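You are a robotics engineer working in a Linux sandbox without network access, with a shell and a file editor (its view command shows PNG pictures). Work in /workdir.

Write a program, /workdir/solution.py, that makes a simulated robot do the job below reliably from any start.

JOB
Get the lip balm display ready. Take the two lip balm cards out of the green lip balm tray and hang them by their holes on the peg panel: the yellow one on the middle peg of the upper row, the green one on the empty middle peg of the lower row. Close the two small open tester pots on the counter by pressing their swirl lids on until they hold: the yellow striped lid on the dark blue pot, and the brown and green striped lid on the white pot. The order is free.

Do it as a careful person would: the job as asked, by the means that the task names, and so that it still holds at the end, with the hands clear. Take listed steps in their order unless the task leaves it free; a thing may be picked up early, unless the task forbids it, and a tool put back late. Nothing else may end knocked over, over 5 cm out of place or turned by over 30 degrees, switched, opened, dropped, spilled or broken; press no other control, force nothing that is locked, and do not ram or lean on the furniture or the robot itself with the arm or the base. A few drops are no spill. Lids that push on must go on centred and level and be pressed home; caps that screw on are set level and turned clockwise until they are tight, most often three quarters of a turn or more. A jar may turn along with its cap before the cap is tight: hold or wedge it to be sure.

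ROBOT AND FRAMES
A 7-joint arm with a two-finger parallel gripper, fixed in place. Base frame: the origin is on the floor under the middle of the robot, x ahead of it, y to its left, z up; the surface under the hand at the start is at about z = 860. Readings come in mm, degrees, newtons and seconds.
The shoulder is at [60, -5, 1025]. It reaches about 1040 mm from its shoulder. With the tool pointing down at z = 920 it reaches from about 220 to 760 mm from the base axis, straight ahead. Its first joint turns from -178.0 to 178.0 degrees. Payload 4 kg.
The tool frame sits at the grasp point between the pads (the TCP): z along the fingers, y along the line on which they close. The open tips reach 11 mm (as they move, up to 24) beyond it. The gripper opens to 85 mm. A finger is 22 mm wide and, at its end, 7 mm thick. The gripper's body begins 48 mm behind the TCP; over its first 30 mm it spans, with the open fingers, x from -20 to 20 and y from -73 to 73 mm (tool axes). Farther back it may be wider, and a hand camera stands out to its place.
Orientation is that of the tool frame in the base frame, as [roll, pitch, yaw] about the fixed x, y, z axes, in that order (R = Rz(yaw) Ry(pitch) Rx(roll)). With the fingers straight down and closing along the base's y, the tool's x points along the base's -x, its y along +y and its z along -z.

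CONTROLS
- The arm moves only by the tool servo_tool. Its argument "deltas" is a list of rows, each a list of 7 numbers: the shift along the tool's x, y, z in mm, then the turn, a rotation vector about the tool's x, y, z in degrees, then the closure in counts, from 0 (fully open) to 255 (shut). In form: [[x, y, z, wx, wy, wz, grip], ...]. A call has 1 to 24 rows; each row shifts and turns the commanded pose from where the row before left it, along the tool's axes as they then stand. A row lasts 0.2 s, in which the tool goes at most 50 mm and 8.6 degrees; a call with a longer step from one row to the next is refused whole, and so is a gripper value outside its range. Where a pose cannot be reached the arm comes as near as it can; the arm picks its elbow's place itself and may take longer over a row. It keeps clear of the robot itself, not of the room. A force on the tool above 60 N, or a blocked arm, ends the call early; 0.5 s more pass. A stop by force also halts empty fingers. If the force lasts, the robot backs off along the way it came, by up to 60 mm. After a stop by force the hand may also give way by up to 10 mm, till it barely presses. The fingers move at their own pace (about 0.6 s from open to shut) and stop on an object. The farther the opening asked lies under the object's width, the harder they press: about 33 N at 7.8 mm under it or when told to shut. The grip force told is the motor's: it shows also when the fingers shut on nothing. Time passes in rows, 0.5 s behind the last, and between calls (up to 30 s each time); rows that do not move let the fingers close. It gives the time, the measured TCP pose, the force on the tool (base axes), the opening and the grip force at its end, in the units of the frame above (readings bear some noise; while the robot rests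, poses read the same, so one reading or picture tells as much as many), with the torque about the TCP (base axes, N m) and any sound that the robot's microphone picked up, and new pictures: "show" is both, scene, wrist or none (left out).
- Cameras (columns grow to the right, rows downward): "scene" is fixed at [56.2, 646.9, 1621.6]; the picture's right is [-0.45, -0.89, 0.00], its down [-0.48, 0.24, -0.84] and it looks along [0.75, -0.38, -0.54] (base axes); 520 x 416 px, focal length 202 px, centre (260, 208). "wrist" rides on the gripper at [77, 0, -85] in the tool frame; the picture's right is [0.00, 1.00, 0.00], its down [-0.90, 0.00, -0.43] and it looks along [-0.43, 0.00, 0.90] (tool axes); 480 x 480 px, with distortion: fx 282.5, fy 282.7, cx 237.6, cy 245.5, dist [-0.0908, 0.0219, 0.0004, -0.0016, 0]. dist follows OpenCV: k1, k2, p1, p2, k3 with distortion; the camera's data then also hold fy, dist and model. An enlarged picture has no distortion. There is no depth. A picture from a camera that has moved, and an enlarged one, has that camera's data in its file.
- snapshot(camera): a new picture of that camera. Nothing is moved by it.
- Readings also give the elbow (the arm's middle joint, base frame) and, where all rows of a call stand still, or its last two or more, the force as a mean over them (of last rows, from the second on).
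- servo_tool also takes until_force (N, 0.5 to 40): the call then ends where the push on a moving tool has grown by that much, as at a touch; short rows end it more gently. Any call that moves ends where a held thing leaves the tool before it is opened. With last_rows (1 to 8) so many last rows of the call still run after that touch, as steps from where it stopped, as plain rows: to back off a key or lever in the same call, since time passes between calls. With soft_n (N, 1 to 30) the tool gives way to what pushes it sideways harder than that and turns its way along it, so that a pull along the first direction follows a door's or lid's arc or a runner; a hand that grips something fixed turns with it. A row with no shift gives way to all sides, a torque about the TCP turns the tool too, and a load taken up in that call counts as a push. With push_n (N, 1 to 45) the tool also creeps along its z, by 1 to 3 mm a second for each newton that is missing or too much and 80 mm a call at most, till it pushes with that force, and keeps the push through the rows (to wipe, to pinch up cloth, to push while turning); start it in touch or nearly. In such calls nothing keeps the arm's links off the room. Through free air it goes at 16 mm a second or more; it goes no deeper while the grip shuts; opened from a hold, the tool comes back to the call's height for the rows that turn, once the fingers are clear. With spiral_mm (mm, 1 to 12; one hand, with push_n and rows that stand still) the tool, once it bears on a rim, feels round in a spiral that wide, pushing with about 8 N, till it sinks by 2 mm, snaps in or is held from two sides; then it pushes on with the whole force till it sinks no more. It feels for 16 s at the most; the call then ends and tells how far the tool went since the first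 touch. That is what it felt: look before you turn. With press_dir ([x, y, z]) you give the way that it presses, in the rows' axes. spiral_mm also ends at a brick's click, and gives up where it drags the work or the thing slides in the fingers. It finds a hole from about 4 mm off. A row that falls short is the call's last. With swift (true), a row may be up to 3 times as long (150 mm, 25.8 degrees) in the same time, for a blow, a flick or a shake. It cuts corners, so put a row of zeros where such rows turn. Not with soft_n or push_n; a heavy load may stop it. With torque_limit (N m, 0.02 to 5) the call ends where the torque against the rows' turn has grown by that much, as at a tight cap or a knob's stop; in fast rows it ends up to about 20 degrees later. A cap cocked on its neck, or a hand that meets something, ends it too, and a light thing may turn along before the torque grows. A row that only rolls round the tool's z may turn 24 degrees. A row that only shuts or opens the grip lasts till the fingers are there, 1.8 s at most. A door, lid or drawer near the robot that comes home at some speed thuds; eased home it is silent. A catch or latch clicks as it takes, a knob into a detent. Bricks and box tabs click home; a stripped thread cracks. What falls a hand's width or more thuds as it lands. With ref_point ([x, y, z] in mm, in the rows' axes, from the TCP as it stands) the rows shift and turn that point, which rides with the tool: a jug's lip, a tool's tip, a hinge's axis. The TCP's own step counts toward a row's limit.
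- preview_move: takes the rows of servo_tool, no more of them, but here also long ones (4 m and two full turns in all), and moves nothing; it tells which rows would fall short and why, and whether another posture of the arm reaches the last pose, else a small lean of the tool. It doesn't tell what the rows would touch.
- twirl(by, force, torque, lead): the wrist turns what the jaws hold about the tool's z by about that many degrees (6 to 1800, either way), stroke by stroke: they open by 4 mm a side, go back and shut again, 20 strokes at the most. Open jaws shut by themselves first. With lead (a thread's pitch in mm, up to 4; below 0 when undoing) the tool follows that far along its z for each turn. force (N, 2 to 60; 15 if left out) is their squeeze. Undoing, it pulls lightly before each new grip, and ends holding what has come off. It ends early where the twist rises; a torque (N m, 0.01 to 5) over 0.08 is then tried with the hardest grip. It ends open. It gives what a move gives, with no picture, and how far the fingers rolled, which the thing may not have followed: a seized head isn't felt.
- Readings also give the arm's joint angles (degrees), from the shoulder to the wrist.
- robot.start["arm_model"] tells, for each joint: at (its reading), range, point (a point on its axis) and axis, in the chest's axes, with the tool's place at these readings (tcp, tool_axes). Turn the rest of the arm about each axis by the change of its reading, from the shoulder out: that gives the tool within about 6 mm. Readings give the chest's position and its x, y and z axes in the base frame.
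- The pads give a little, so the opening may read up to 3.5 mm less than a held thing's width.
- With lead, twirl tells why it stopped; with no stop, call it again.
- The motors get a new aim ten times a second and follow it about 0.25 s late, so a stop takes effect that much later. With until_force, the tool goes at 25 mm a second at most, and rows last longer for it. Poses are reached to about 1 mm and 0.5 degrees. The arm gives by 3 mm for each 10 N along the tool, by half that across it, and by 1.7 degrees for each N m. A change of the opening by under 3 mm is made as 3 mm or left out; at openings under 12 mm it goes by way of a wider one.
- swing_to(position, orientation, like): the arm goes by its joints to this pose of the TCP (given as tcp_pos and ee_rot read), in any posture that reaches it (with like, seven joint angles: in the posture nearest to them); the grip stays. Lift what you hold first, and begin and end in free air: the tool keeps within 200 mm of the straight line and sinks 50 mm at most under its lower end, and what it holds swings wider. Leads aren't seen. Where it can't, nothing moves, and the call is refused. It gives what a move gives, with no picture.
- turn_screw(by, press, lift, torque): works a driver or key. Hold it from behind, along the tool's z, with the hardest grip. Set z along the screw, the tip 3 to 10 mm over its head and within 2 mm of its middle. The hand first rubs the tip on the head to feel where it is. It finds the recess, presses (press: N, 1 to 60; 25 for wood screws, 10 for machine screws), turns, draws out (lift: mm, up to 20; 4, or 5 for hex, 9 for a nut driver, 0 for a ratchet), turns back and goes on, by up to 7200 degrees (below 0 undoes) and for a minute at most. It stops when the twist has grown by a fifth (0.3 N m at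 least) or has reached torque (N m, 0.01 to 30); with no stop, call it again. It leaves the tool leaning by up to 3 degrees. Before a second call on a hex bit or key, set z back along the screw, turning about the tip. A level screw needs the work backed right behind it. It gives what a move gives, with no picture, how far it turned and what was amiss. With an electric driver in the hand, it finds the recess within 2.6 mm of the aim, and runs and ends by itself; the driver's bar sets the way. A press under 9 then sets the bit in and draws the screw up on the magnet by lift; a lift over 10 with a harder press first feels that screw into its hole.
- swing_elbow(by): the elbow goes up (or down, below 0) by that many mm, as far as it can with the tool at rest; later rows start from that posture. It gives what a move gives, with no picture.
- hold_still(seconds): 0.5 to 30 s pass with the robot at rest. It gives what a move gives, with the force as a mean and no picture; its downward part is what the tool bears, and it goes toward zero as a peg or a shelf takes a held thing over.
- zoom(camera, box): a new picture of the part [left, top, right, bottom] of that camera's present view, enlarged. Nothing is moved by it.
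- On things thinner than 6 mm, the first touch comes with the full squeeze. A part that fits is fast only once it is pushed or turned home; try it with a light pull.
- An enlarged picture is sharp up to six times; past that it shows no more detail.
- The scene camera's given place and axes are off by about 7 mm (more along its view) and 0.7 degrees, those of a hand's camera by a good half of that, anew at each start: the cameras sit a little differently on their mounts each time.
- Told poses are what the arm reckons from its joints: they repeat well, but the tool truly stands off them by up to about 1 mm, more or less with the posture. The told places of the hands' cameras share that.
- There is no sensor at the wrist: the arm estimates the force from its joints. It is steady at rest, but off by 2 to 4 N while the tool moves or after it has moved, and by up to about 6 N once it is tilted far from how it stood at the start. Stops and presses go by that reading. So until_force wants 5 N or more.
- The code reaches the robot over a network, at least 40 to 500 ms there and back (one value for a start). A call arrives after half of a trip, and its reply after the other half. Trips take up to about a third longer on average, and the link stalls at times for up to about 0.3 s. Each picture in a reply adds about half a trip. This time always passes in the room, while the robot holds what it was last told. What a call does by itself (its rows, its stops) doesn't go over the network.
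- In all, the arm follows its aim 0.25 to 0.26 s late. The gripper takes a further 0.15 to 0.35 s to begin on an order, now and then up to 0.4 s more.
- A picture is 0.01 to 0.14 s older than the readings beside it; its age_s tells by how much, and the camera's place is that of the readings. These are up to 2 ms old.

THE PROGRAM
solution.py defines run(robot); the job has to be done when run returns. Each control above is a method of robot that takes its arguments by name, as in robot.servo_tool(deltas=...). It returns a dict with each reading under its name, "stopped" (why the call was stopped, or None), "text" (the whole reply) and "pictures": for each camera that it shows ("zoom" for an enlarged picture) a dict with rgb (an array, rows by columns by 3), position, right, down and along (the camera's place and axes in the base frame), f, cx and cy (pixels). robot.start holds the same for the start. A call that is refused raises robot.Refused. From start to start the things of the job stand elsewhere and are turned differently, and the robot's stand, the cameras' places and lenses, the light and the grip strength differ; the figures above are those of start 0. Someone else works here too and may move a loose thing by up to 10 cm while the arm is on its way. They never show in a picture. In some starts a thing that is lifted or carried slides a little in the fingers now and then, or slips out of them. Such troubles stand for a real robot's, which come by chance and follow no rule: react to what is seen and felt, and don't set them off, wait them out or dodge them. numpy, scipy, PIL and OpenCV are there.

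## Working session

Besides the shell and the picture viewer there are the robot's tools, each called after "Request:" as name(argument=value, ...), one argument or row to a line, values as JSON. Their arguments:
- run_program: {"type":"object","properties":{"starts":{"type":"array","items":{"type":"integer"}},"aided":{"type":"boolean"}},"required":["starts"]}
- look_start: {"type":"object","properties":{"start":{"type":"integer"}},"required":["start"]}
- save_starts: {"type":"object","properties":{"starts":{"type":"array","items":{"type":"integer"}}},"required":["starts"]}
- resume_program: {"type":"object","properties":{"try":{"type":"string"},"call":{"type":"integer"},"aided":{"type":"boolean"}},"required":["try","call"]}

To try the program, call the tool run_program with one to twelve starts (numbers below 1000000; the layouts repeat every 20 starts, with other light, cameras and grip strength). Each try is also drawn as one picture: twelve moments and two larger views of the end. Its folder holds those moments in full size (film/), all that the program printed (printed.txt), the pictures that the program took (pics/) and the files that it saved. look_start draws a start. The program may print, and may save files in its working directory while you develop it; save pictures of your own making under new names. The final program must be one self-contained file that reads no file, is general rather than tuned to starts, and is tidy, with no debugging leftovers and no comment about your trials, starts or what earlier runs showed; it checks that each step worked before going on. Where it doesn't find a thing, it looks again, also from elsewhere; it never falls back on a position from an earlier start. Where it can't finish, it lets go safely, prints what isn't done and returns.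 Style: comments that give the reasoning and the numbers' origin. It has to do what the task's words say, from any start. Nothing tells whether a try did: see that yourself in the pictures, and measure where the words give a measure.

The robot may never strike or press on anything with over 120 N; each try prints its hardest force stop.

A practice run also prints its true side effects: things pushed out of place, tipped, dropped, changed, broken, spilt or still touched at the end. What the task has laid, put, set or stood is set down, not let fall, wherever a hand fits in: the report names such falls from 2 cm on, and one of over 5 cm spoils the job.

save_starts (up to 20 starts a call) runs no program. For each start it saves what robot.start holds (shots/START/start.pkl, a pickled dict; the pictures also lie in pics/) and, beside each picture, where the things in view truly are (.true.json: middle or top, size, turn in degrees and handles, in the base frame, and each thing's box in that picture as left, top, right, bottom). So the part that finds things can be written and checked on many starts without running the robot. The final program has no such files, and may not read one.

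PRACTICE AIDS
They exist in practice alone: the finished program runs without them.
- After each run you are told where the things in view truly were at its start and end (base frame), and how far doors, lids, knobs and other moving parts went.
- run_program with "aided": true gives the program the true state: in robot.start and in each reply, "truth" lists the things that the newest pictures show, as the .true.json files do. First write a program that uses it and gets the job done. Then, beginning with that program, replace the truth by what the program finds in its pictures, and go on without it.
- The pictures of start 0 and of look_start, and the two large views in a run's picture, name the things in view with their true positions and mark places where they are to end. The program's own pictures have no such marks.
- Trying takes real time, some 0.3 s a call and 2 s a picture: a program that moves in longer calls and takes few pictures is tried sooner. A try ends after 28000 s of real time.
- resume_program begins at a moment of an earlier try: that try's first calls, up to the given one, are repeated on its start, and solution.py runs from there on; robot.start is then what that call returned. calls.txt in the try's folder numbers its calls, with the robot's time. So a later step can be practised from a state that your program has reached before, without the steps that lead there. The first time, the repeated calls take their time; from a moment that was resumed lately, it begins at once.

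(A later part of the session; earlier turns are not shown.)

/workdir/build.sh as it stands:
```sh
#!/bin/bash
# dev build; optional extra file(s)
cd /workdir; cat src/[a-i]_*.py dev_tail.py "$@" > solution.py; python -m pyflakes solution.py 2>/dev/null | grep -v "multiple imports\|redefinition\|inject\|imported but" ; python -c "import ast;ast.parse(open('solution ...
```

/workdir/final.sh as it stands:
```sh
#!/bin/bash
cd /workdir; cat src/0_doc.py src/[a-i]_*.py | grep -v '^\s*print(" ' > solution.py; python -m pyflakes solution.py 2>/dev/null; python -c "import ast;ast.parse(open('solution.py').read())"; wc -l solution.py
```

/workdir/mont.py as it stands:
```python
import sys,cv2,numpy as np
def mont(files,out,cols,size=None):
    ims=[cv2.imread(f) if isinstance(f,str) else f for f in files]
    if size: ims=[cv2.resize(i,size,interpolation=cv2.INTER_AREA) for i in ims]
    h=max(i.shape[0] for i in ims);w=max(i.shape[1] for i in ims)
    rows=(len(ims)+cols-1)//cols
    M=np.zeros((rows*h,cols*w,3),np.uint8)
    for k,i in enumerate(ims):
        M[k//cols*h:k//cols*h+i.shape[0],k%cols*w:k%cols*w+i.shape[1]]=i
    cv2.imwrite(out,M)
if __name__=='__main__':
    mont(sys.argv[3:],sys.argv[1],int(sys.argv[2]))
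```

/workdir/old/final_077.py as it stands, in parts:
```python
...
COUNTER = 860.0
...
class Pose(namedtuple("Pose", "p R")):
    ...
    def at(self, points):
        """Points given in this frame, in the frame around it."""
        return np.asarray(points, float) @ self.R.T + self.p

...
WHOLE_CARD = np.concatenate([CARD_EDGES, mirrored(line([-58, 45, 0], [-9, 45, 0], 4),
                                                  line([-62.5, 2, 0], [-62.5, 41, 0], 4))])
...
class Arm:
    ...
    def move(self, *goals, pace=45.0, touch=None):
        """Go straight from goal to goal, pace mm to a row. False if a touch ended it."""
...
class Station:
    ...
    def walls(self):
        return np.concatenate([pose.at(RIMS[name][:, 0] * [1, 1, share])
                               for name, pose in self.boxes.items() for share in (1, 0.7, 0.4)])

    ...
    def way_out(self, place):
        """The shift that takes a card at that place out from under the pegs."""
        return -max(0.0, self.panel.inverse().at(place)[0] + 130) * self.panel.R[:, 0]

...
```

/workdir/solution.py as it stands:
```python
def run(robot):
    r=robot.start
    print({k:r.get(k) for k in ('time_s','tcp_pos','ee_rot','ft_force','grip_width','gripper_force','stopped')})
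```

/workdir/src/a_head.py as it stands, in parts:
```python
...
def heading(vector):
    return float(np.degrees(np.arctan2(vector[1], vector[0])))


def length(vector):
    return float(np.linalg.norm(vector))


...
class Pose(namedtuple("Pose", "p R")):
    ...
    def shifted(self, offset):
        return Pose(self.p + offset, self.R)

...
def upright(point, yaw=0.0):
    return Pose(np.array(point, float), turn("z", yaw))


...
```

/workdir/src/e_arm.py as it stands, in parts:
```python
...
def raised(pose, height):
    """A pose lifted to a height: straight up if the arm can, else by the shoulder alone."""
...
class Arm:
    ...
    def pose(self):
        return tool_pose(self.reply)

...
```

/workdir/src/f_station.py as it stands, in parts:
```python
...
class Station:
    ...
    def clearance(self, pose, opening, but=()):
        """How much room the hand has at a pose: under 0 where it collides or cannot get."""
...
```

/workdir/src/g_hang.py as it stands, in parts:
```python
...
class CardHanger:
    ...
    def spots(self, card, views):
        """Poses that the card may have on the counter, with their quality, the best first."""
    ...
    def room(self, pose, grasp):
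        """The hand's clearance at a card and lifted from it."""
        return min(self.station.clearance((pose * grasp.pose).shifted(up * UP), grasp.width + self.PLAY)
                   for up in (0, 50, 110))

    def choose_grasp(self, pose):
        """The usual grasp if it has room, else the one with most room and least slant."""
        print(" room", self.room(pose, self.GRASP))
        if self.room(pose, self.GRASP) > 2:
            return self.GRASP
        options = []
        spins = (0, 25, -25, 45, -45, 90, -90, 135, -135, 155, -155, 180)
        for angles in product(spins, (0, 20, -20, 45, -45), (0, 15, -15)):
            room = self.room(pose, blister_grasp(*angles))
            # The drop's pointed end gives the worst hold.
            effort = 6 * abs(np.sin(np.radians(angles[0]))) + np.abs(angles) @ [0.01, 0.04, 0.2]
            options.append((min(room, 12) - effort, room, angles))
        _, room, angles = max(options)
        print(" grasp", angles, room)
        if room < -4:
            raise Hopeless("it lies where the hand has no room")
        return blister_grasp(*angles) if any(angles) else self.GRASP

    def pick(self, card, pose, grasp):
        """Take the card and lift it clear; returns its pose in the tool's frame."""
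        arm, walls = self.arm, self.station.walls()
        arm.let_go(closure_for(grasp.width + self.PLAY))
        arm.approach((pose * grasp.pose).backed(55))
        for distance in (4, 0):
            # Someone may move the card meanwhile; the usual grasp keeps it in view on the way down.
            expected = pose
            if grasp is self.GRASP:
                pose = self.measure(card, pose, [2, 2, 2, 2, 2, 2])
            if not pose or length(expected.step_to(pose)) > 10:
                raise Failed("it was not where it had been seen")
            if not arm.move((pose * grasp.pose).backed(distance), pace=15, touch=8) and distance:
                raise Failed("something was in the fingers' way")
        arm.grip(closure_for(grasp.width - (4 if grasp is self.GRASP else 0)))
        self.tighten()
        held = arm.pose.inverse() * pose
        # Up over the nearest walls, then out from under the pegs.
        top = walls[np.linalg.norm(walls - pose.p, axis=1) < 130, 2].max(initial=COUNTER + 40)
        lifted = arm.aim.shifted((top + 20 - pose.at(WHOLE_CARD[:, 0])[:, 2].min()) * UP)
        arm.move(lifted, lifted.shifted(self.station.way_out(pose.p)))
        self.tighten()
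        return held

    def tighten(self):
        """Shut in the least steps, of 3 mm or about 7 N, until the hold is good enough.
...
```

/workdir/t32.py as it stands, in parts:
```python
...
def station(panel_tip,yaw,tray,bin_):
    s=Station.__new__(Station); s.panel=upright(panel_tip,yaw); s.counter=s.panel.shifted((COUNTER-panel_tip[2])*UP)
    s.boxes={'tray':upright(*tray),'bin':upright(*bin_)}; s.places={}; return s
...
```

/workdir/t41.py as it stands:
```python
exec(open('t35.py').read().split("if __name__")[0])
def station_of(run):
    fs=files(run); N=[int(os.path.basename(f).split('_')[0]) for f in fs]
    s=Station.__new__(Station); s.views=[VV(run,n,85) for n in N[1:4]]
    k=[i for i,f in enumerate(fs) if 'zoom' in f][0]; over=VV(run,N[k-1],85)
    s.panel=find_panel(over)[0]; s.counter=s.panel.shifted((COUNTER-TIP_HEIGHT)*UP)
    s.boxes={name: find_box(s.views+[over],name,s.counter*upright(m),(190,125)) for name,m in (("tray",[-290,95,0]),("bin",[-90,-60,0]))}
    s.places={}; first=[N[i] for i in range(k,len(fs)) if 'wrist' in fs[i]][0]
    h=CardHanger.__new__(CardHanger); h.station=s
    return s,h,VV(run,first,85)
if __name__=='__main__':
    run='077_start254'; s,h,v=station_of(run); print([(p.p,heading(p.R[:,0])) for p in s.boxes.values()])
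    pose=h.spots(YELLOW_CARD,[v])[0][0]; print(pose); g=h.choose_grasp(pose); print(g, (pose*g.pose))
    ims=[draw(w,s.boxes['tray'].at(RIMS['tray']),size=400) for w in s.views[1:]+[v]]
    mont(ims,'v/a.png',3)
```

```bash
cd /workdir && cat src/h_close.py; cat chk.py
```

```text
# ---------------------------------------------------------------- closing the pots

class PotCloser:
    """Takes a lid by its rim, sets it on its pot and presses it home from above."""

    # The closure for an opening of 52 mm; lids and pots are 32 mm wide.
    OPEN = 100
    # Heights of the lid's rim over the counter: carried, on the pot's neck, and home.
    CARRIED, ON_NECK, HOME = 18.0, 13.0, 9.4

    def __init__(self, station):
        self.station, self.arm, self.places = station, station.arm, station.places
        self.snapped = {}

    def close(self, lid, pot):
        arm, places = self.arm, self.places
        if not self.locate_on_pot(lid, pot):
            self.locate(lid)
        try:
            if pot in places and length(places[lid] - places[pot]) < 31:
                grasp = self.hover_over_pot(lid, pot)
            else:
                grasp = self.put_on(lid, pot)
                self.snapped[lid] = self.press(pot, grasp)
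            if not self.holds(lid, grasp):
                self.snapped[lid] = False
                self.put_aside(lid, self.station.free_places(places[pot], 60, (lid,))[0])
                raise Failed("the lid did not hold")
            self.set_down(lid, grasp.shifted(-2 * UP))
        except Slipped:
            places[lid] = self.under_tips(arm.pose)
            raise

    # -- finding

    def locate(self, kind):
        """Look closely at the likeliest places, and survey anew if it is at none of them."""
        station = self.station
        for again in range(3):
            if again:
                station.survey()
            last_seen = [self.places.pop(kind)] if kind in self.places else []
            for centre in apart(last_seen + station.spots(kind, station.views), 40)[:3]:
                for place in station.spots(kind, [station.look_at(centre, (40, 0, 240))])[:2]:
                    view = self.arm.zoom(place, 70)
                    place, support = fit_round(view, LID_EDGES if kind.is_lid else POT_EDGES, place, 12)
                    print(" round", kind.name, place, round(support, 2), getattr(identify_round(view, place), "name", None))
                    if support > 0.6 and identify_round(view, place) is kind:
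                        self.places[kind] = place
                        return
        raise Hopeless(f"the {kind.name} was not found")

    def locate_on_pot(self, lid, pot):
        """After a slip near its pot a lid may sit or lean on it. True if it does."""
        places = self.places
        if lid not in places or pot not in places or length(places[lid] - places[pot]) > 55:
            return False
        middle = find_swirl(self.station.look_at(places[pot], (40, 0, 240)), places[pot])
        print(" on pot", middle, places[pot])
        if middle is not None:
            # A lid that has gone over the neck shows up to 4 mm off, a leaning one 8 mm or more.
            places[lid] = middle if length(middle - places[pot]) > 6 else places[pot]
        return middle is not None

    # -- handling

    @staticmethod
    def rim_grasp(place, yaw, lean):
        """Closed on a lid the finger tips are 23.5 mm beyond the TCP; they end 2.7 mm over its rim."""
        return Pose(place + 2.7 * UP, hand_axes(yaw, -lean)).backed(23.5)

    @staticmethod
    def under_tips(pose):
        return np.r_[pose.at([0, 0, 23.5])[:2], COUNTER]

    def choose_grasps(self, kinds, but=(), slant=(0, 0, 0)):
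        """Poses of the hand at lids or pots, turned to where the fingers have room.

        Near the base the hand has to lean back. It leans alike at all, so the lid stays level.
        A lid that slants off its pot is taken across that direction.
        """
        for lean in (0, 6, 12, 18):
            grasps = []
            for kind in kinds:
                place, options = self.places[kind], []
                for aside in range(-120, 121, 15):
                    pose = self.rim_grasp(place, bearing(place) + aside, lean)
                    room = min(self.station.clearance(pose.shifted(up * UP), 52, (kind, *but)) for up in (0, 100))
                    worth = min(room, 15) - abs(aside) / 60 - abs(pose.R[:, 1] @ slant)
                    options += [(worth, pose)] if room > -3 else []
                grasps += [max(options, key=lambda option: option[0])[1]] if options else []
            if len(grasps) == len(kinds):
                return grasps
        raise Failed("the hand has no room at the lid or the pot")

    def hover_over_pot(self, lid, pot):
        """Go over a lid that lies on its pot; returns the pose for taking it."""
        slant = self.places[lid] - self.places[pot]
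        grasp = self.choose_grasps([lid], (lid, pot), slant)[0]
        # Half off the pot, its edge is down on the counter, and the fingers pass beside the pot.
        grasp = grasp.shifted(0.15 * slant if length(slant) > 15 else self.HOME * UP)
        self.arm.let_go(self.OPEN)
        self.arm.travel(grasp.shifted(40 * UP))
        return grasp

    def put_on(self, lid, pot):
        """Leave the lid over the pot's neck; returns the pose for holding it there."""
        self.locate(pot)
        at_lid, at_pot = self.choose_grasps([lid, pot])
        held = self.pick(lid, at_lid)
        self.carry(at_pot.shifted(self.CARRIED * UP), (lid, pot))
        try:
            self.enter(pot, held)
        except Failed:
            if self.arm.holding:
                self.put_aside(lid, self.places[lid])
            raise
        self.places[lid] = self.places[pot]
        self.arm.let_go(self.OPEN)
        return self.arm.pose.shifted((self.HOME - self.rim_height(held)) * UP)

    def pick(self, lid, grasp):
        """Take the lid; returns its pose in the tool's frame."""
        arm, place = self.arm, self.places[lid]
        arm.let_go(self.OPEN)
        arm.travel(grasp.shifted(45 * UP))
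        # Someone may move the lid meanwhile, so it is looked at before each step.
        for step in ("down", "shut"):
            seen, support = fit_round(arm.zoom(place + 10 * UP, 50), LID_EDGES, place, 4)
            print(" lid", seen, round(support, 2))
            if support < 0.55 or step == "down" and not arm.move(grasp.shifted(seen - place), pace=10, touch=8):
                raise Failed("the lid was not where it had been seen")
        arm.take()
        seen, support = fit_round(arm.zoom(seen + 10 * UP, 50), LID_EDGES, seen, 5)
        print(" gripped", seen, round(support, 2))
        held = arm.pose.inverse() * upright(seen, heading(arm.pose.R[:, 0]))
        arm.move(arm.aim.shifted(self.CARRIED * UP), pace=10)
        return held

    def carry(self, goal, but):
        """Go no higher than the things on the way call for."""
        ends = [self.arm.aim, goal]
        way = arc_between(*ends, spacing=15)
        # The lid stands out 5 mm from the fingers.
        needed = min(9.0, *(self.station.clearance(pose, 32, but) - 0.5 for pose in ends))
        for rise in (0, 15, 30, 60, 110):
            if all(self.station.clearance(pose.shifted(rise * UP), 32, but) > needed for pose in way):
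                break
        print(" carry", rise)
        self.arm.travel(goal, goal.p[2] + rise)

    def rim_height(self, held):
        return self.arm.pose.at(held.p)[2] - COUNTER

    def enter(self, pot, held):
        """Set the lid over the pot's neck, which takes it only within 0.7 mm of the middle.

        Camera and arm are together about that far off, so light taps feel for the place.
        The height of a tap tells whether the lid went in; a miss rules out its spot.
        """
        arm = self.arm
        errors = grid(span(2.4, 0.2), span(2.4, 0.2), [0])
        odds = np.exp(-0.5 * (errors ** 2).sum(1) / 0.7 ** 2)
        for _ in range(20):
            expected = arm.pose.at(held.p)
            view = arm.zoom(expected, 50)
            rim, rim_support = fit_round(view, LID_EDGES, expected, 3)
            place, support = fit_round(view, POT_WALL, self.places[pot], 2)
            if support < 0.7:
                place, support = fit_round(view, POT_WALL, self.places[pot], 8)
            print(" enter", rim - expected, round(rim_support, 2), place, round(support, 2))
            if support < 0.55:
                raise Failed("the pot was not where it had been seen")
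            if rim_support < 0.4 or length(rim - expected) > 1.3:
                raise Failed("the lid slid in the fingers")
            self.places[pot] = place
            centred = arm.pose.p + place + (self.ON_NECK + 2.5) * UP - rim
            goal = centred + errors[np.argmax(odds)]
            # The joints stick by up to 0.6 mm, so it is the measured pose that is steered.
            for _ in range(3):
                over = arm.aim.shifted(goal - arm.pose.p)
                arm.move(over.shifted(3 * UP), over, pace=6)
                if length((goal - arm.pose.p)[:2]) < 0.5:
                    break
            tried = (arm.pose.p - centred) * [1, 1, 0]
            arm.move(arm.aim.shifted((self.HOME - 4 - self.rim_height(held)) * UP), pace=1.5, touch=5)
            print(" tap", round(self.rim_height(held), 1), errors[np.argmax(odds)], tried)
            if self.rim_height(held) < self.ON_NECK - 1.2:
                return
            odds *= 1 - 0.85 * np.exp(-(np.linalg.norm(errors - tried, axis=1) / 0.7) ** 4)
        raise Failed("the lid did not go over the pot's neck")

    def press(self, pot, grasp):
        """Press on the lid's tip, 27 mm over its rim, with the shut fingers; True if it snaps.

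        Pushed by its flanks, it would slide in the grip. Each step adds about 7 N; lids take
        45 N at most, and one that gives way by more than its seat allows has tipped.
        """
        arm, snapped = self.arm, False
        arm.move(grasp.shifted(34 * UP), pace=15)
        seat = self.places[pot] + (self.HOME + 1) * UP
        rim, support = fit_round(arm.zoom(seat + 10 * UP, 50), LID_EDGES, seat, 4)
        print(" seated", rim - seat, round(support, 2))
        if support < 0.45 or length(rim - seat) > 3:
            raise Failed("the lid did not stay on the pot")
        arm.grip(255)
        arm.move(grasp.shifted(18 * UP), pace=3, touch=5)
        touched = arm.pose.p[2]
        for _ in range(10):
            snapped = "snap" in arm.heard
            if snapped or arm.reply["ft_force"][2] > 46 or arm.pose.p[2] < touched - 5:
                break
            arm.move(arm.aim.shifted(-3.5 * UP), pace=2)
        arm.move(grasp.shifted(34 * UP), pace=15)
        arm.grip(self.OPEN)
        return snapped

    def holds(self, lid, grasp):
        """A light pull: a lid that holds takes its pot along."""
        arm = self.arm
        if not arm.move(grasp, pace=10, touch=8):
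            raise Failed("something was in the fingers' way")
        arm.take()
        before, place = arm.pose, self.under_tips(arm.pose)
        arm.move(arm.aim.shifted(12 * UP), pace=6)
        view = arm.zoom(place + 15 * UP, 50)
        left, lifted = (fit_round(view, POT_WALL, at, 2.5)[1] for at in (place, place + arm.pose.p - before.p))
        print(" holds", left, lifted, self.snapped.get(lid))
        # Under its lid the white pot may be hard to make out; left behind, it is plain to see.
        return lifted > max(left, 0.75) or self.snapped.get(lid) and left < 0.7

    def put_aside(self, lid, place):
        """Take a held lid off the pot and set it down."""
        arm = self.arm
        arm.move(arm.aim.shifted(6 * UP))
        self.places[lid] = place
        goal = self.choose_grasps([lid])[0]
        self.carry(goal.shifted((self.CARRIED + 6) * UP), (lid,))
        self.set_down(lid, goal.shifted(-2 * UP))

    def set_down(self, lid, lowest):
        arm = self.arm
        arm.move(lowest, pace=2.5, touch=5)
        self.places[lid] = self.under_tips(arm.pose)
        arm.let_go(self.OPEN)
        arm.move(arm.aim.shifted(60 * UP), pace=20)
import sys,glob,os,cv2
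from mont import mont
ims=[]
for d in sorted(glob.glob(f'runs/{sys.argv[1]}_*')):
    fs=sorted(glob.glob(d+'/pics/*.png'),key=lambda f:int(os.path.basename(f).split('_')[0])); n=[int(os.path.basename(f).split('_')[0]) for f in fs]
    hs=[f for i,f in enumerate(fs) if i and 'zoom' in f and 'zoom' in fs[i-1] and n[i]-n[i-1]>=8 and (i==len(fs)-1 or 'wrist' in fs[i+1])]
    hs=[h for h in hs if int(os.path.basename(h).split('_')[0])>60]
    for f in hs[-2:] if len(sys.argv)<3 else hs:
        im=cv2.resize(cv2.imread(f),(256,256),interpolation=cv2.INTER_AREA); cv2.putText(im,d[-3:]+' '+os.path.basename(f)[:-9],(4,20),0,.7,(0,0,255),2); ims.append(im)
mont(ims,'v/a.png',4 if len(ims)<=16 else 6)
```

```bash
cd /workdir && grep -H " grasp (" runs/*/log.txt runs/*/printed.txt 2>/dev/null | sort -u | awk -F: '{print $1, $2}' | sed 's/runs\///' | uniq | head -60; python chk.py 077 all
```

```text
029_start3/log.txt  grasp (0, -45, 0) -19.622823986656613
029_start3/log.txt  grasp (0, -45, 15) -18.027095714134475
029_start3/log.txt  grasp (0, -45, 15) -18.97051853059338
029_start3/log.txt  grasp (0, -45, 15) -19.073845848662813
029_start6/log.txt  grasp (-90, -45, 0) 0.644441521356157
029_start6/log.txt  grasp (-90, -45, 0) 1.010554198517866
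029_start6/log.txt  grasp (-90, -45, 0) 1.0355534430259468
029_start6/log.txt  grasp (90, 45, 0) -0.5163451801887504
029_start6/log.txt  grasp (90, 45, 0) 0.736896216948935
032_start6/log.txt  grasp (90, -20, 0) 24.261373638935396
034_start6/log.txt  grasp (-25, 20, 0) 13.996056108797575
034_start6/log.txt  grasp (0, 20, -15) 17.42374821266185
055_start100/log.txt  grasp (0, -20, 0) 23.47154433351625
055_start100/log.txt  grasp (180, 0, 0) 25.870367720295235
063_start218/log.txt  grasp (0, 0, 15) 12.000253602290968
063_start218/log.txt  grasp (0, 20, 15) 11.846411737393055
064_start220/log.txt  grasp (-90, 45, 0) 2.468845075151254
064_start220/log.txt  grasp (180, 0, 0) 20.946007030191907
064_start220/log.txt  grasp (90, -20, 0) -0.4073747998829127
064_start220/log.txt  grasp (90, 20, 0) -4.827003591470028
064_start220/log.txt  grasp (90, 20, 0) -5.207238698767128
064_start223/log.txt  grasp (0, 45, 0) -12.379384807895889
064_start223/log.txt  grasp (0, 45, 0) -12.385364367502078
064_start229/log.txt  grasp (0, -20, 0) 7.142778980411094
065_start223/log.txt  grasp (25, 20, 15) -0.3019867868952133
065_start226/log.txt  grasp (-45, 20, 0) 13.183238927632829
065_start226/log.txt  grasp (0, 20, -15) 19.433794779069274
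065_start226/log.txt  grasp (0, 20, 0) 13.867207388205088
065_start228/log.txt  grasp (90, 20, 0) 12.458722051164727
069_start220/log.txt  grasp (-25, 0, 0) 3.6985922154900663
069_start220/log.txt  grasp (-90, 0, 15) 12.275524547057557
069_start220/log.txt  grasp (0, -20, 0) 9.616049907424923
069_start220/log.txt  grasp (180, 0, 0) 24.667989509664494
069_start220/log.txt  grasp (180, 0, 0) 28.54432714832285
069_start222/log.txt  grasp (0, 20, 15) 13.153822760572211
069_start222/log.txt  grasp (45, 0, 0) 14.509060644340025
069_start223/log.txt  grasp (-25, 20, 0) 10.287427435615768
069_start223/log.txt  grasp (-25, 20, 0) 13.588311275731257
069_start223/log.txt  grasp (-45, 20, 0) 11.453301228847408
069_start223/log.txt  grasp (-45, 20, 0) 17.35954148719202
069_start223/log.txt  grasp (180, 0, -15) 15.648383350786958
069_start223/log.txt  grasp (90, 0, -15) 15.158281564149164
069_start225/log.txt  grasp (-45, 45, 0) 14.175019531499544
069_start225/log.txt  grasp (0, -45, 0) 4.4594565410443465
069_start226/log.txt  grasp (0, 20, 0) -6.475616771287719
069_start226/log.txt  grasp (0, 20, 0) -6.610459273100901
069_start228/log.txt  grasp (180, 0, 0) 17.365757143495784
070_start222/log.txt  grasp (0, 0, 15) 9.535542038383824
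070_start222/log.txt  grasp (25, 0, 0) 12.67117325022923
070_start226/log.txt  grasp (0, 20, -15) 11.382564751971799
070_start226/log.txt  grasp (0, 20, 0) 23.18734364048977
070_start227/log.txt  grasp (-25, 45, -15) 5.292276077774147
070_start227/log.txt  grasp (25, -20, 0) 2.8420886124526987
070_start228/log.txt  grasp (180, 0, 0) 17.038005568537415
070_start228/log.txt  grasp (45, 20, 0) 12.236998559524636
071_start221/log.txt  grasp (0, -20, 0) 21.875469781594575
071_start221/log.txt  grasp (0, -20, 0) 23.17734540986021
071_start228/log.txt  grasp (180, 0, 0) 24.71042435227082
```

View /workdir/v/a.png

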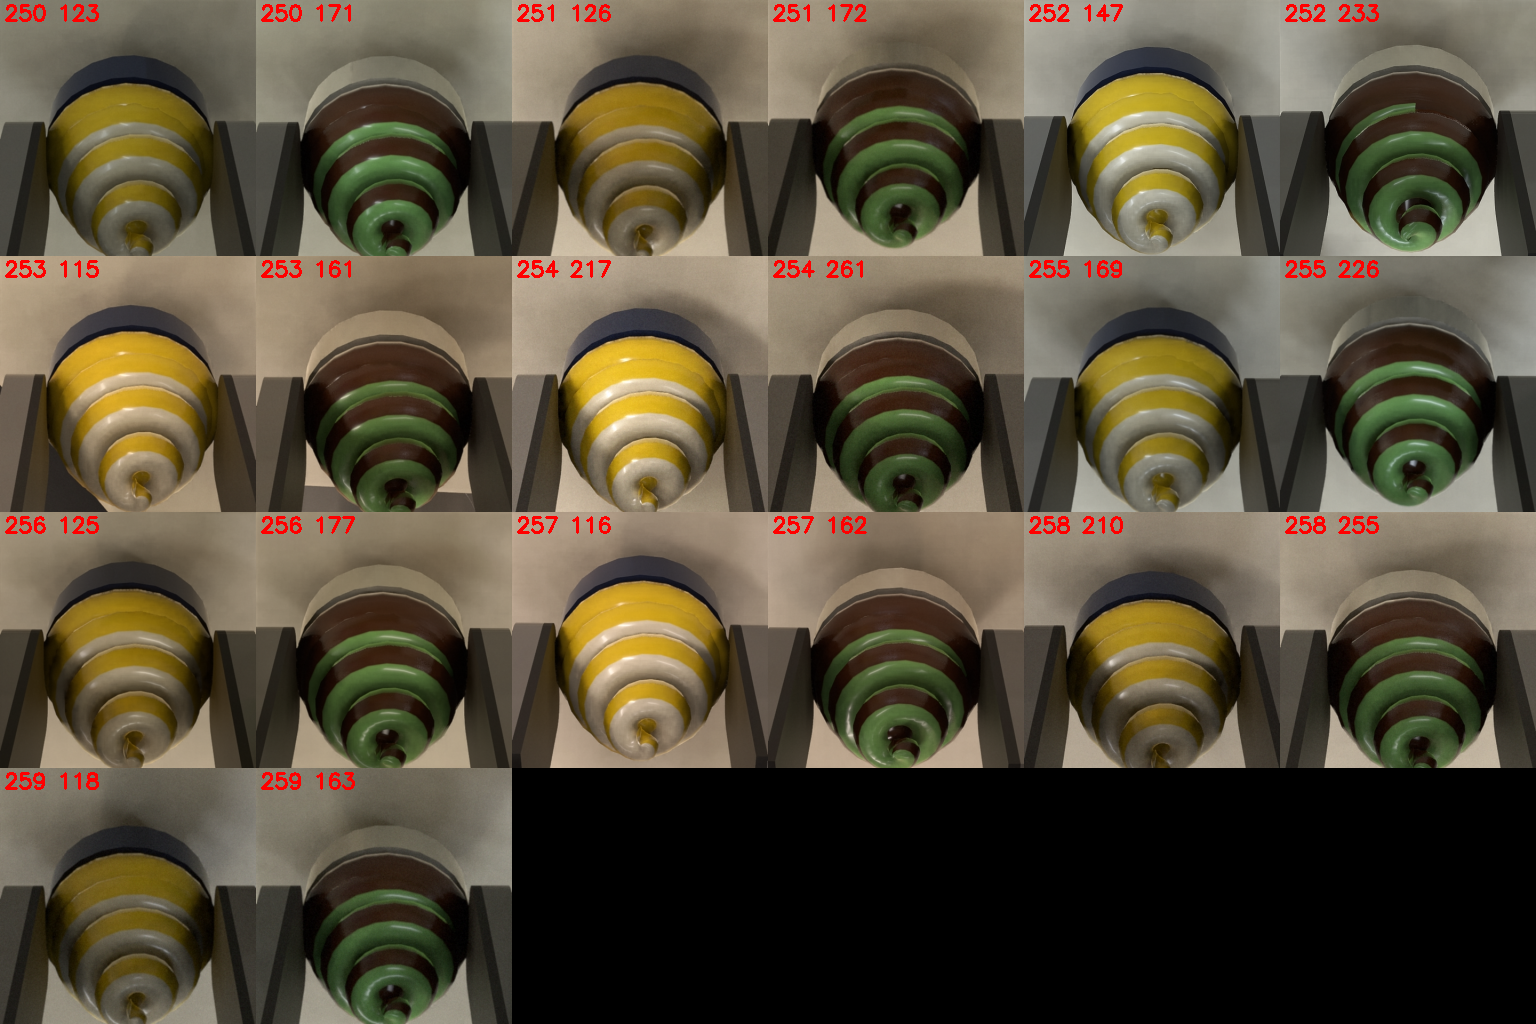

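```bash
cd /workdir && python - <<'E'
p='src/g_hang.py'; s=open(p).read()
s=s.replace('''        return min(self.station.clearance((pose * grasp.pose).shifted(up * UP), grasp.width + self.PLAY)
                   for up in (0, 50, 110))
''','''        hand = pose * grasp.pose
        return min(self.station.clearance(raised(hand, hand.p[2] + up), grasp.width + self.PLAY)
                   for up in (0, 50, 110))
''')
s=s.replace('''            # The drop's pointed end gives the worst hold.
            effort = 6 * abs(np.sin(np.radians(angles[0]))) + np.abs(angles) @ [0.01, 0.04, 0.2]
''','''            # The drop's pointed end holds badly, and a rolled hand has one finger on the thin dome.
            effort = 6 * abs(np.sin(np.radians(angles[0]))) + np.abs(angles) @ [0.01, 0.04, 0.7]
''')
s=s.replace('''        lifted = arm.aim.shifted((top + 20 - pose.at(WHOLE_CARD[:, 0])[:, 2].min()) * UP)
''','''        lifted = raised(arm.aim, arm.aim.p[2] + top + 20 - pose.at(WHOLE_CARD[:, 0])[:, 2].min())
''')
open(p,'w').write(s)
E
./build.sh; head -20 t35.py; python t41.py
```

```text
exec(open('t_common.py').read())
import json
def files(run): return sorted([f for f in glob.glob(f'runs/{run}/pics/*.png') if 'scene' not in f],key=lambda f:int(os.path.basename(f).split('_')[0]))
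def pic(f): return dict(json.load(open(f[:-4]+'.json')),rgb=cv2.imread(f)[...,::-1].copy())
MOUNT=mount_of('073_start220')
_k={}
def VV(run,n,opening=32):
    fs=files(run)
    if run not in _k:
        ps=[pic(f) for f in fs[1:4]]; _k[run]=(MOUNT,find_mount_error(ps,MOUNT),find_white(ps))
    return View(pic([f for f in fs if int(os.path.basename(f).split('_')[0])==n][0]),*_k[run],opening)
if __name__=='__main__':
    ims=[]
    run='076_start242'
    for seq in ((144,146,149,152),(178,180,182,186)):
        v=VV(run,seq[2]); place=np.r_[v.tool.at([0,0,23.5])[:2],COUNTER]
        for n,op,reach in zip(seq,(52,52,32),(4,4,5)):
            v=VV(run,n,op); p,s=fit_round(v,LID_EDGES,place,reach); print(n,p-place,round(s,2),v.tool.p)
            ims.append(draw(v,upright(p,heading(v.camera.p-p)).at(LID_EDGES),size=400))
    mont(ims,'v/a.png',3)
[(array([658.44, 232.56, 860.  ]), -1.8115958957998752), (array([887.17,  64.98, 860.  ]), -0.7945366964514565)]
 spot [660.36 337.34 863.41] [ 1.    0.02 -0.01] [0.01 0.02 1.  ] 0.97
Pose(p=array([660.36, 337.34, 863.41]), R=array([[ 1.  , -0.02,  0.01],
       [ 0.02,  1.  ,  0.02],
       [-0.01, -0.02,  1.  ]]))
 room 7.682234613501009
Grasp(pose=Pose(p=array([-24. ,   0. ,  23.5]), R=array([[ 1.,  0.,  0.],
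       [ 0., -1.,  0.],
       [ 0.,  0., -1.]])), width=47) Pose(p=array([636.53, 337.35, 887.09]), R=array([[ 1.  ,  0.02, -0.01],
       [ 0.02, -1.  , -0.02],
       [-0.01,  0.02, -1.  ]]))
```

```bash
cd /workdir && cat > t42.py <<'E'
exec(open('t41.py').read().split("if __name__=='__main__':\n    run='077")[0])
import io,contextlib,sys
from multiprocessing import Pool
def one(run):
    with contextlib.redirect_stdout(io.StringIO()):
        s,h,v=station_of(run); out=[run]
        for card in (YELLOW_CARD,GREEN_CARD):
            sp=h.spots(card,[v] if card is YELLOW_CARD else s.views)
            if not sp: out.append(None); continue
            pose=sp[0][0]; pose=upright([*pose.p[:2],863.5],heading(pose.R[:,0])); hand=pose*h.GRASP.pose
            out+= [pose.p[:2].round(), round(h.room(pose,h.GRASP),1), [round(length(hand.shifted(u*UP).at([0,0,-HAND])-SHOULDER)) for u in (0,55,80,110)]]
    return out
runs=[os.path.basename(d) for d in sorted(glob.glob('runs/07[567]_*'))]
with Pool(6) as p:
    for o in p.map(one,runs): print(*o)
E
nproc; time python t42.py
```

```text
2
075_start230 [435. 337.] 7.2 [516, 537, 548, 562] [437. 235.] 30.2 [457, 481, 493, 509]
075_start231 [528. 387.] 7.7 [613, 631, 640, 652] [529. 286.] 30.5 [556, 575, 586, 599]
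075_start232 [549. -73.] 7.3 [505, 526, 537, 552] [ 475. -145.] 30.5 [452, 475, 488, 504]
075_start233 [578. 287.] 7.5 [597, 615, 624, 637] [579. 185.] 30.5 [556, 575, 586, 599]
075_start234 [660. 337.] 7.3 [689, 705, 713, 725] [660. 236.] 30.5 [646, 663, 672, 683]
075_start235 [432. 339.] 7.5 [515, 536, 547, 561] [434. 237.] 30.5 [456, 479, 491, 507]
075_start236 [569. 338.] 7.7 [615, 632, 642, 654] [571. 236.] 30.0 [567, 586, 596, 610]
075_start237 [541. 321.] 8.1 [584, 603, 613, 626] [543. 222.] 30.1 [537, 557, 568, 582]
075_start238 [650. 387.] 7.1 [707, 722, 730, 741] [652. 286.] 30.5 [659, 675, 684, 695]
075_start239 [534. 288.] 8.0 [561, 580, 591, 604] [534. 187.] 28.8 [516, 537, 548, 563]
076_start240 [491. 386.] 5.6 [586, 604, 614, 627] [492. 283.] 29.5 [525, 545, 556, 570]
076_start241 [435. 338.] 8.4 [517, 537, 548, 563] [434. 238.] 28.3 [457, 480, 492, 508]
076_start242 [ 636. -158.] 6.8 [601, 619, 629, 641] [ 564. -231.] 30.5 [559, 578, 589, 602]
076_start243 [649. 337.] 8.3 [680, 696, 704, 715] [649. 236.] 29.6 [636, 653, 662, 674]
076_start244 [563. 287.] 7.3 [584, 603, 612, 625] [563. 185.] 30.5 [541, 561, 572, 585]
076_start245 [544. 388.] 7.7 [625, 642, 652, 664] [545. 287.] 29.2 [569, 588, 598, 611]
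076_start246 [505. 338.] 6.3 [566, 585, 595, 608] [506. 235.] 30.3 [513, 533, 545, 559]
076_start247 [573. 338.] 8.7 [619, 636, 646, 658] [574. 238.] 28.5 [571, 590, 600, 613]
076_start248 [642. -53.] 7.4 [591, 609, 619, 632] [ 570. -124.] 30.3 [533, 553, 564, 578]
076_start249 [428. 336.] 7.3 [510, 531, 542, 557] [426. 233.] 29.3 [448, 471, 484, 500]
077_start250 [433. 337.] 7.5 [515, 536, 547, 561] [434. 236.] 30.5 [455, 479, 491, 507]
077_start251 [527. 387.] 5.7 [612, 630, 639, 652] [525. 285.] 29.3 [552, 572, 582, 596]
077_start252 [551. -72.] 7.6 [507, 528, 539, 554] [ 481. -143.] 30.5 [457, 480, 492, 508]
077_start253 [579. 289.] 8.7 [598, 616, 625, 638] [580. 189.] 27.2 [557, 576, 587, 600]
077_start254 [660. 337.] 8.7 [689, 705, 713, 725] [660. 237.] 28.4 [646, 663, 672, 684]
077_start255 [431. 338.] 6.1 [514, 534, 546, 560] [433. 236.] 30.5 [454, 478, 490, 506]
077_start256 [568. 337.] 7.3 [614, 631, 641, 653] [568. 237.] 30.5 [566, 585, 595, 608]
077_start257 [540. 320.] 7.0 [583, 601, 611, 624] [539. 217.] 29.2 [532, 553, 563, 577]
077_start258 [650. 388.] 6.6 [707, 722, 730, 741] [650. 286.] 30.0 [657, 674, 682, 694]
077_start259 [535. 288.] 5.5 [562, 581, 591, 604] [535. 188.] 27.8 [517, 538, 549, 563]
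real	0m43.829s
user	1m22.848s
sys	0m2.493s
```

```bash
cd /workdir && cat src/d_card.py; for r in 075_start238 077_start258; do echo $r; cat runs/$r/printed.txt; sed -n 14,40p runs/$r/calls.txt | cut -c1-220; done
```

```text
# ---------------------------------------------------------------- cards and pegs

# A card's frame: origin in the middle of its printed face, x towards the slot, z out
# of the face. The card measures 125 by 90 mm, its slot 8.3 by 27.4 mm.
SLOT = np.array([48.6, 0.0, 0.0])
SLOT_EDGES = mirrored(line([52.75, 1, 0], [52.75, 9, 0], 2), line([44.45, 1, 0], [44.45, 9, 0], 2),
                      arc([48.6, 9.55, 0], 4.15, 0, 180, 30))
CARD_EDGES = np.concatenate([SLOT_EDGES, mirrored(line([-5, 45, 0], [58, 45, 0], 3),
                                                  line([62.5, 1.5, 0], [62.5, 41, 0], 3))])
# The fingers hide the foot of a held card.
WHOLE_CARD = np.concatenate([CARD_EDGES, mirrored(line([-58, 45, 0], [-9, 45, 0], 4),
                                                  line([-62.5, 2, 0], [-62.5, 41, 0], 4))])


def front_pattern(hue):
    """The card's colour along its rim, but not outside, in the slot or on the foot band."""
    inside = mirrored(line([-40, 41, 0], [58, 41, 0], 7), line([58, 3, 0], [58, 35, 0], 6),
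                      line([48, 19, 0], [48, 33, 0], 6), line([0, 33, 0], [24, 33, 0], 8))
    outside = mirrored(line([-40, 49, 0], [62, 49, 0], 7), line([66.5, 3, 0], [66.5, 42, 0], 6),
                       line([48.6, 1, 0], [48.6, 10, 0], 1.5), line([-55, 20, 0], [-55, 41, 0], 7))
    return Pattern(hue, 0.15, inside[:, 0], outside[:, 0], UP)


# Both cards have a white back with a title, four lines of text and a bar code.
CARD_BACK = Pattern(
    ink, 0.08,
    mirrored(line([34.5, 3, 0], [34.5, 31, 0], 7), *(line([x, 3, 0], [x, 24, 0], 7) for x in (8, 13, 18)),
             *(line([x, 2, 0], [x, 18, 0], 4) for x in (-20, -26, -33)))[:, 0],
    mirrored(*(line([x, 3, 0], [x, 33, 0], 6) for x in (26.5, -4, -12, -48, -56)),
             line([-56, 41, 0], [56, 41, 0], 10), line([-38, 28, 0], [-16, 28, 0], 5))[:, 0], -UP)

Card = namedtuple("Card", "name front drop")
YELLOW_CARD = Card("yellow card", front_pattern(lemonness), 0.0)
GREEN_CARD = Card("green card", front_pattern(greenness), 180.0)


def fit_card(views, pose, edges=WHOLE_CARD):
    return fit_outline(views, edges, pose, [3, 3, 5, 6, 6, 3], (4, 2, 1))


def grounded(pose, view):
    """A squeezed card looks smaller, as if it lay under the counter; this puts it back on top."""
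    if pose.R[2, 2] < 0.97 or pose.p[2] > COUNTER - 2:
        return pose
    sight = pose.p - view.camera.p
    # The tray's floor is 3 mm thick.
    return upright(pose.p + sight * (COUNTER + 3 - pose.p[2]) / sight[2], heading(pose.R[:, 0]))


def search_card(side, views, place):
    """The pose of a card that shows this side near a place, and how well it matches (to 1)."""
    views = [view for view in views if view.shows(place)]
    if not views:
        return None, 0.0
    found = []
    # A card that falls from its peg lands on its foot, and may stay leaning on a box.
    for lean in (0, 50):
        for yaw in range(0, 360, 60):
            axes = turn("z", yaw) @ turn("y", -lean) @ turn("x", angle_between(side.facing, UP))
            guess = Pose(place + 0.4 * lean * UP, axes)
            pose, score = side.match(views, guess, [20, 20, 20, 30, 30, 20], 16, 300)
            pose, support = fit_card(views, pose)
            found.append((pose, (score + support) / 2))
        best = max(found, key=lambda fit: fit[1])
        if best[1] > 0.85:
            break
    return best


# The panel's frame: origin at the tip of the upper middle peg, x into the panel.
# The green header, 700 by 100 mm, stands 136 mm behind that tip and 75 mm over it.
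TIP_HEIGHT = 1367.4
HEADER = Pattern(
    greenness, 0.15,
    mirrored(line([136, 10, 84], [136, 330, 84], 40), line([136, 10, 166], [136, 330, 166], 40),
             line([136, 338, 85], [136, 338, 165], 10))[:, 0],
    mirrored(line([136, 10, 62], [136, 330, 62], 40), line([136, 10, 190], [136, 330, 190], 40),
             line([136, 365, 85], [136, 365, 165], 10))[:, 0])
HEADER_EDGES = mirrored(line([136, 10, 75], [136, 340, 75], 20), line([136, 10, 175], [136, 340, 175], 20),
                        line([136, 350, 80], [136, 350, 170], 5))

# A peg is a 4 mm rod whose last 13 mm are bent up by 35 degrees. The frame of its tip
# has z out of the end face and x upwards, just like a card that is ready to go on.
BEND = 35.0
TIP = Pose(np.zeros(3), turn("y", BEND - 90))
TIP_EDGES = np.concatenate([arc(np.zeros(3), 1.92, spacing=15),
                            line([1.9, 0, -3], [1.9, 0, -8], 2), line([-1.9, 0, -3], [-1.9, 0, -11], 2),
                            mirrored(line(*TIP.inverse().at([[15, 1.9, -7.4], [51, 1.9, -7.4]]), 4))])


def find_panel(view):
    """The panel's pose, from its header, and the share of the header that matches."""
    blobs, _ = ndimage.label(greenness(view.rgb) > 0.12)
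    largest = 1 + np.argmax(np.bincount(blobs.ravel(), minlength=2)[1:])
    if np.sum(blobs == largest) < 1000:
        return None, 0.0
    ray = view.rays([ndimage.center_of_mass(blobs == largest)[::-1]])[0]
    middle = view.camera.p + ray * (TIP_HEIGHT + 125 - view.camera.p[2]) / min(ray[2], -0.1)
    pose = upright([*middle[:2], TIP_HEIGHT], heading(view.tool.R[:, 2])) * upright([-136, 0, 0])
    pose, score = HEADER.match([view], pose, [50, 100, 0, 0, 0, 20], rounds=30)
    return fit_outline([view], HEADER_EDGES, pose, [20, 20, 0, 0, 0, 3], (25, 12, 6, 3), 0.15)[0], score


def find_tip(views, guess):
    """The place of a peg's tip, from enlarged pictures, and its share of matched edges.

    The guess is the panel's frame at the tip. The camera's aim is off by up to a degree,
    which turns the rod by up to three, so the search also tries turns. Each picture is
    then fitted by itself, and the lines of sight are crossed.
    """
    def refine(rough):
        nearby = grid(span(1.5, 0.25), span(1.5, 0.25), [0]) @ rough.R.T
        weight, moment, supports = np.zeros((3, 3)), np.zeros(3), []
        for view in views:
            pose = slide_outline([view], TIP_EDGES, rough, nearby, 0.08, 0.25)
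            pose, support = fit_outline([view], TIP_EDGES, pose, [1, 1, 0, 0, 0, 1], (0.7, 0.6), 0.04)
            sight = (pose.p - view.camera.p) / length(pose.p - view.camera.p)
            sideways = np.eye(3) - np.outer(sight, sight)
            weight, moment = weight + sideways, moment + sideways @ pose.p
            supports.append(support)
        return np.linalg.solve(weight, moment), float(np.mean(supports))

    steps = span(15, 1.5), span(24, 0.75), span(6, 1)
    offsets = (grid(*steps) @ guess.R.T).reshape(*map(len, steps), 3)
    tips = [guess * upright([0, 0, 0], yaw) * TIP for yaw in span(4, 1)]
    scores = np.array([edge_scores(views, TIP_EDGES, tip, offsets.reshape(-1, 3), 0.08, 0.7) for tip in tips])
    scores = scores.reshape(len(tips), *offsets.shape[:3]) / (scores.max() + 1e-9)
    fits = [(refine(tips[index[0]].shifted(offsets[index[1:]])), scores[index]) for index in peaks(scores, -1, 3)[:8]]
    return max(fits, key=lambda fit: fit[0][1] + fit[1])[0]
075_start238
Done: hang the yellow card.
Done: hang the green card.
Done: close the dark blue pot.
Done: close the white pot.
14 38.7 s servo_tool
15 38.9 s zoom
16 40.5 s servo_tool
17 40.7 s zoom
18 49.5 s servo_tool
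19 49.7 s snapshot
20 51.9 s servo_tool
21 54.3 s servo_tool
22 57.0 s servo_tool
23 57.8 s servo_tool
24 59.1 s servo_tool
25 60.1 s servo_tool
26 61.4 s servo_tool
27 62.6 s servo_tool
28 65.7 s servo_tool
29 67.3 s servo_tool
30 68.6 s servo_tool
31 69.6 s servo_tool
32 71.5 s servo_tool
33 71.7 s snapshot
34 73.7 s servo_tool
35 73.8 s snapshot
36 75.4 s servo_tool
37 77.5 s servo_tool
38 77.6 s snapshot
39 80.4 s servo_tool
40 80.5 s snapshot
077_start258
yellow card: it slipped out of the fingers
yellow card: it slipped out of the fingers
yellow card: it slipped out of the fingers
Done: hang the yellow card.
Done: hang the green card.
Done: close the dark blue pot.
Done: close the white pot.
14 37.3 s servo_tool
15 37.5 s zoom
16 38.6 s servo_tool
17 38.8 s zoom
18 65.2 s servo_tool
19 65.4 s snapshot
20 67.9 s servo_tool
21 71.0 s servo_tool
22 73.8 s servo_tool
23 75.5 s servo_tool
24 76.7 s servo_tool
25 78.1 s servo_tool
26 79.4 s servo_tool
27 80.6 s servo_tool
28 82.0 s servo_tool
29 82.9 s swing_to
30 84.2 s servo_tool
31 86.5 s servo_tool
32 86.7 s snapshot
33 89.3 s servo_tool
34 89.5 s snapshot
35 92.7 s servo_tool
36 92.9 s snapshot
37 95.7 s servo_tool
38 96.0 s snapshot
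39 101.7 s servo_tool
40 101.9 s snapshot
```

```bash
cd /workdir && python - <<'E'
p='src/g_hang.py'; s=open(p).read()
old=s[s.index("        # Up over the nearest walls, then out from under the pegs."):s.index("        self.tighten()\n        return held")]
new='''        # Up over the nearest walls, then out from under the pegs. At the end of the arm's reach
        # a lift swings outwards, so the last 3 cm are a step of their own.
        top = walls[np.linalg.norm(walls - pose.p, axis=1) < 130, 2].max(initial=COUNTER + 40)
        height = arm.aim.p[2] + top + 20 - pose.at(WHOLE_CARD[:, 0])[:, 2].min()
        lifted = raised(raised(arm.aim, height - 30), height)
        arm.move(lifted, lifted.shifted(self.station.way_out(pose.p)))
'''
s=s.replace(old,new)
open(p,'w').write(s)
E
./final.sh; awk 'length>120' solution.py | wc -l; grep -n "print(" solution.py; md5sum solution.py; diff solution.py old/final_077.py; cp solution.py old/final_079.py
```

```text
1639 solution.py
0
1615:            print(f"{things[0].name}: {mishap}")
1627:        print(f"Nothing is done: {failure}.")
1637:        print(f"Not done: {name} ({failure})." if failure else f"Done: {name}.")
f5ce93899cc2549f82180abdc3d3edf9  solution.py
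1171,1172c1171
<         hand = pose * grasp.pose
<         return min(self.station.clearance(raised(hand, hand.p[2] + up), grasp.width + self.PLAY)
---
>         return min(self.station.clearance((pose * grasp.pose).shifted(up * UP), grasp.width + self.PLAY)
1183,1184c1182,1183
<             # The drop's pointed end holds badly, and a rolled hand has one finger on the thin dome.
<             effort = 6 * abs(np.sin(np.radians(angles[0]))) + np.abs(angles) @ [0.01, 0.04, 0.7]
---
>             # The drop's pointed end gives the worst hold.
>             effort = 6 * abs(np.sin(np.radians(angles[0]))) + np.abs(angles) @ [0.01, 0.04, 0.2]
1208,1209c1207
<         # Up over the nearest walls, then out from under the pegs. At the end of the arm's reach
<         # a lift swings outwards, so the last 3 cm are a step of their own.
---
>         # Up over the nearest walls, then out from under the pegs.
1211,1212c1209
<         height = arm.aim.p[2] + top + 20 - pose.at(WHOLE_CARD[:, 0])[:, 2].min()
<         lifted = raised(raised(arm.aim, height - 30), height)
---
>         lifted = arm.aim.shifted((top + 20 - pose.at(WHOLE_CARD[:, 0])[:, 2].min()) * UP)
```

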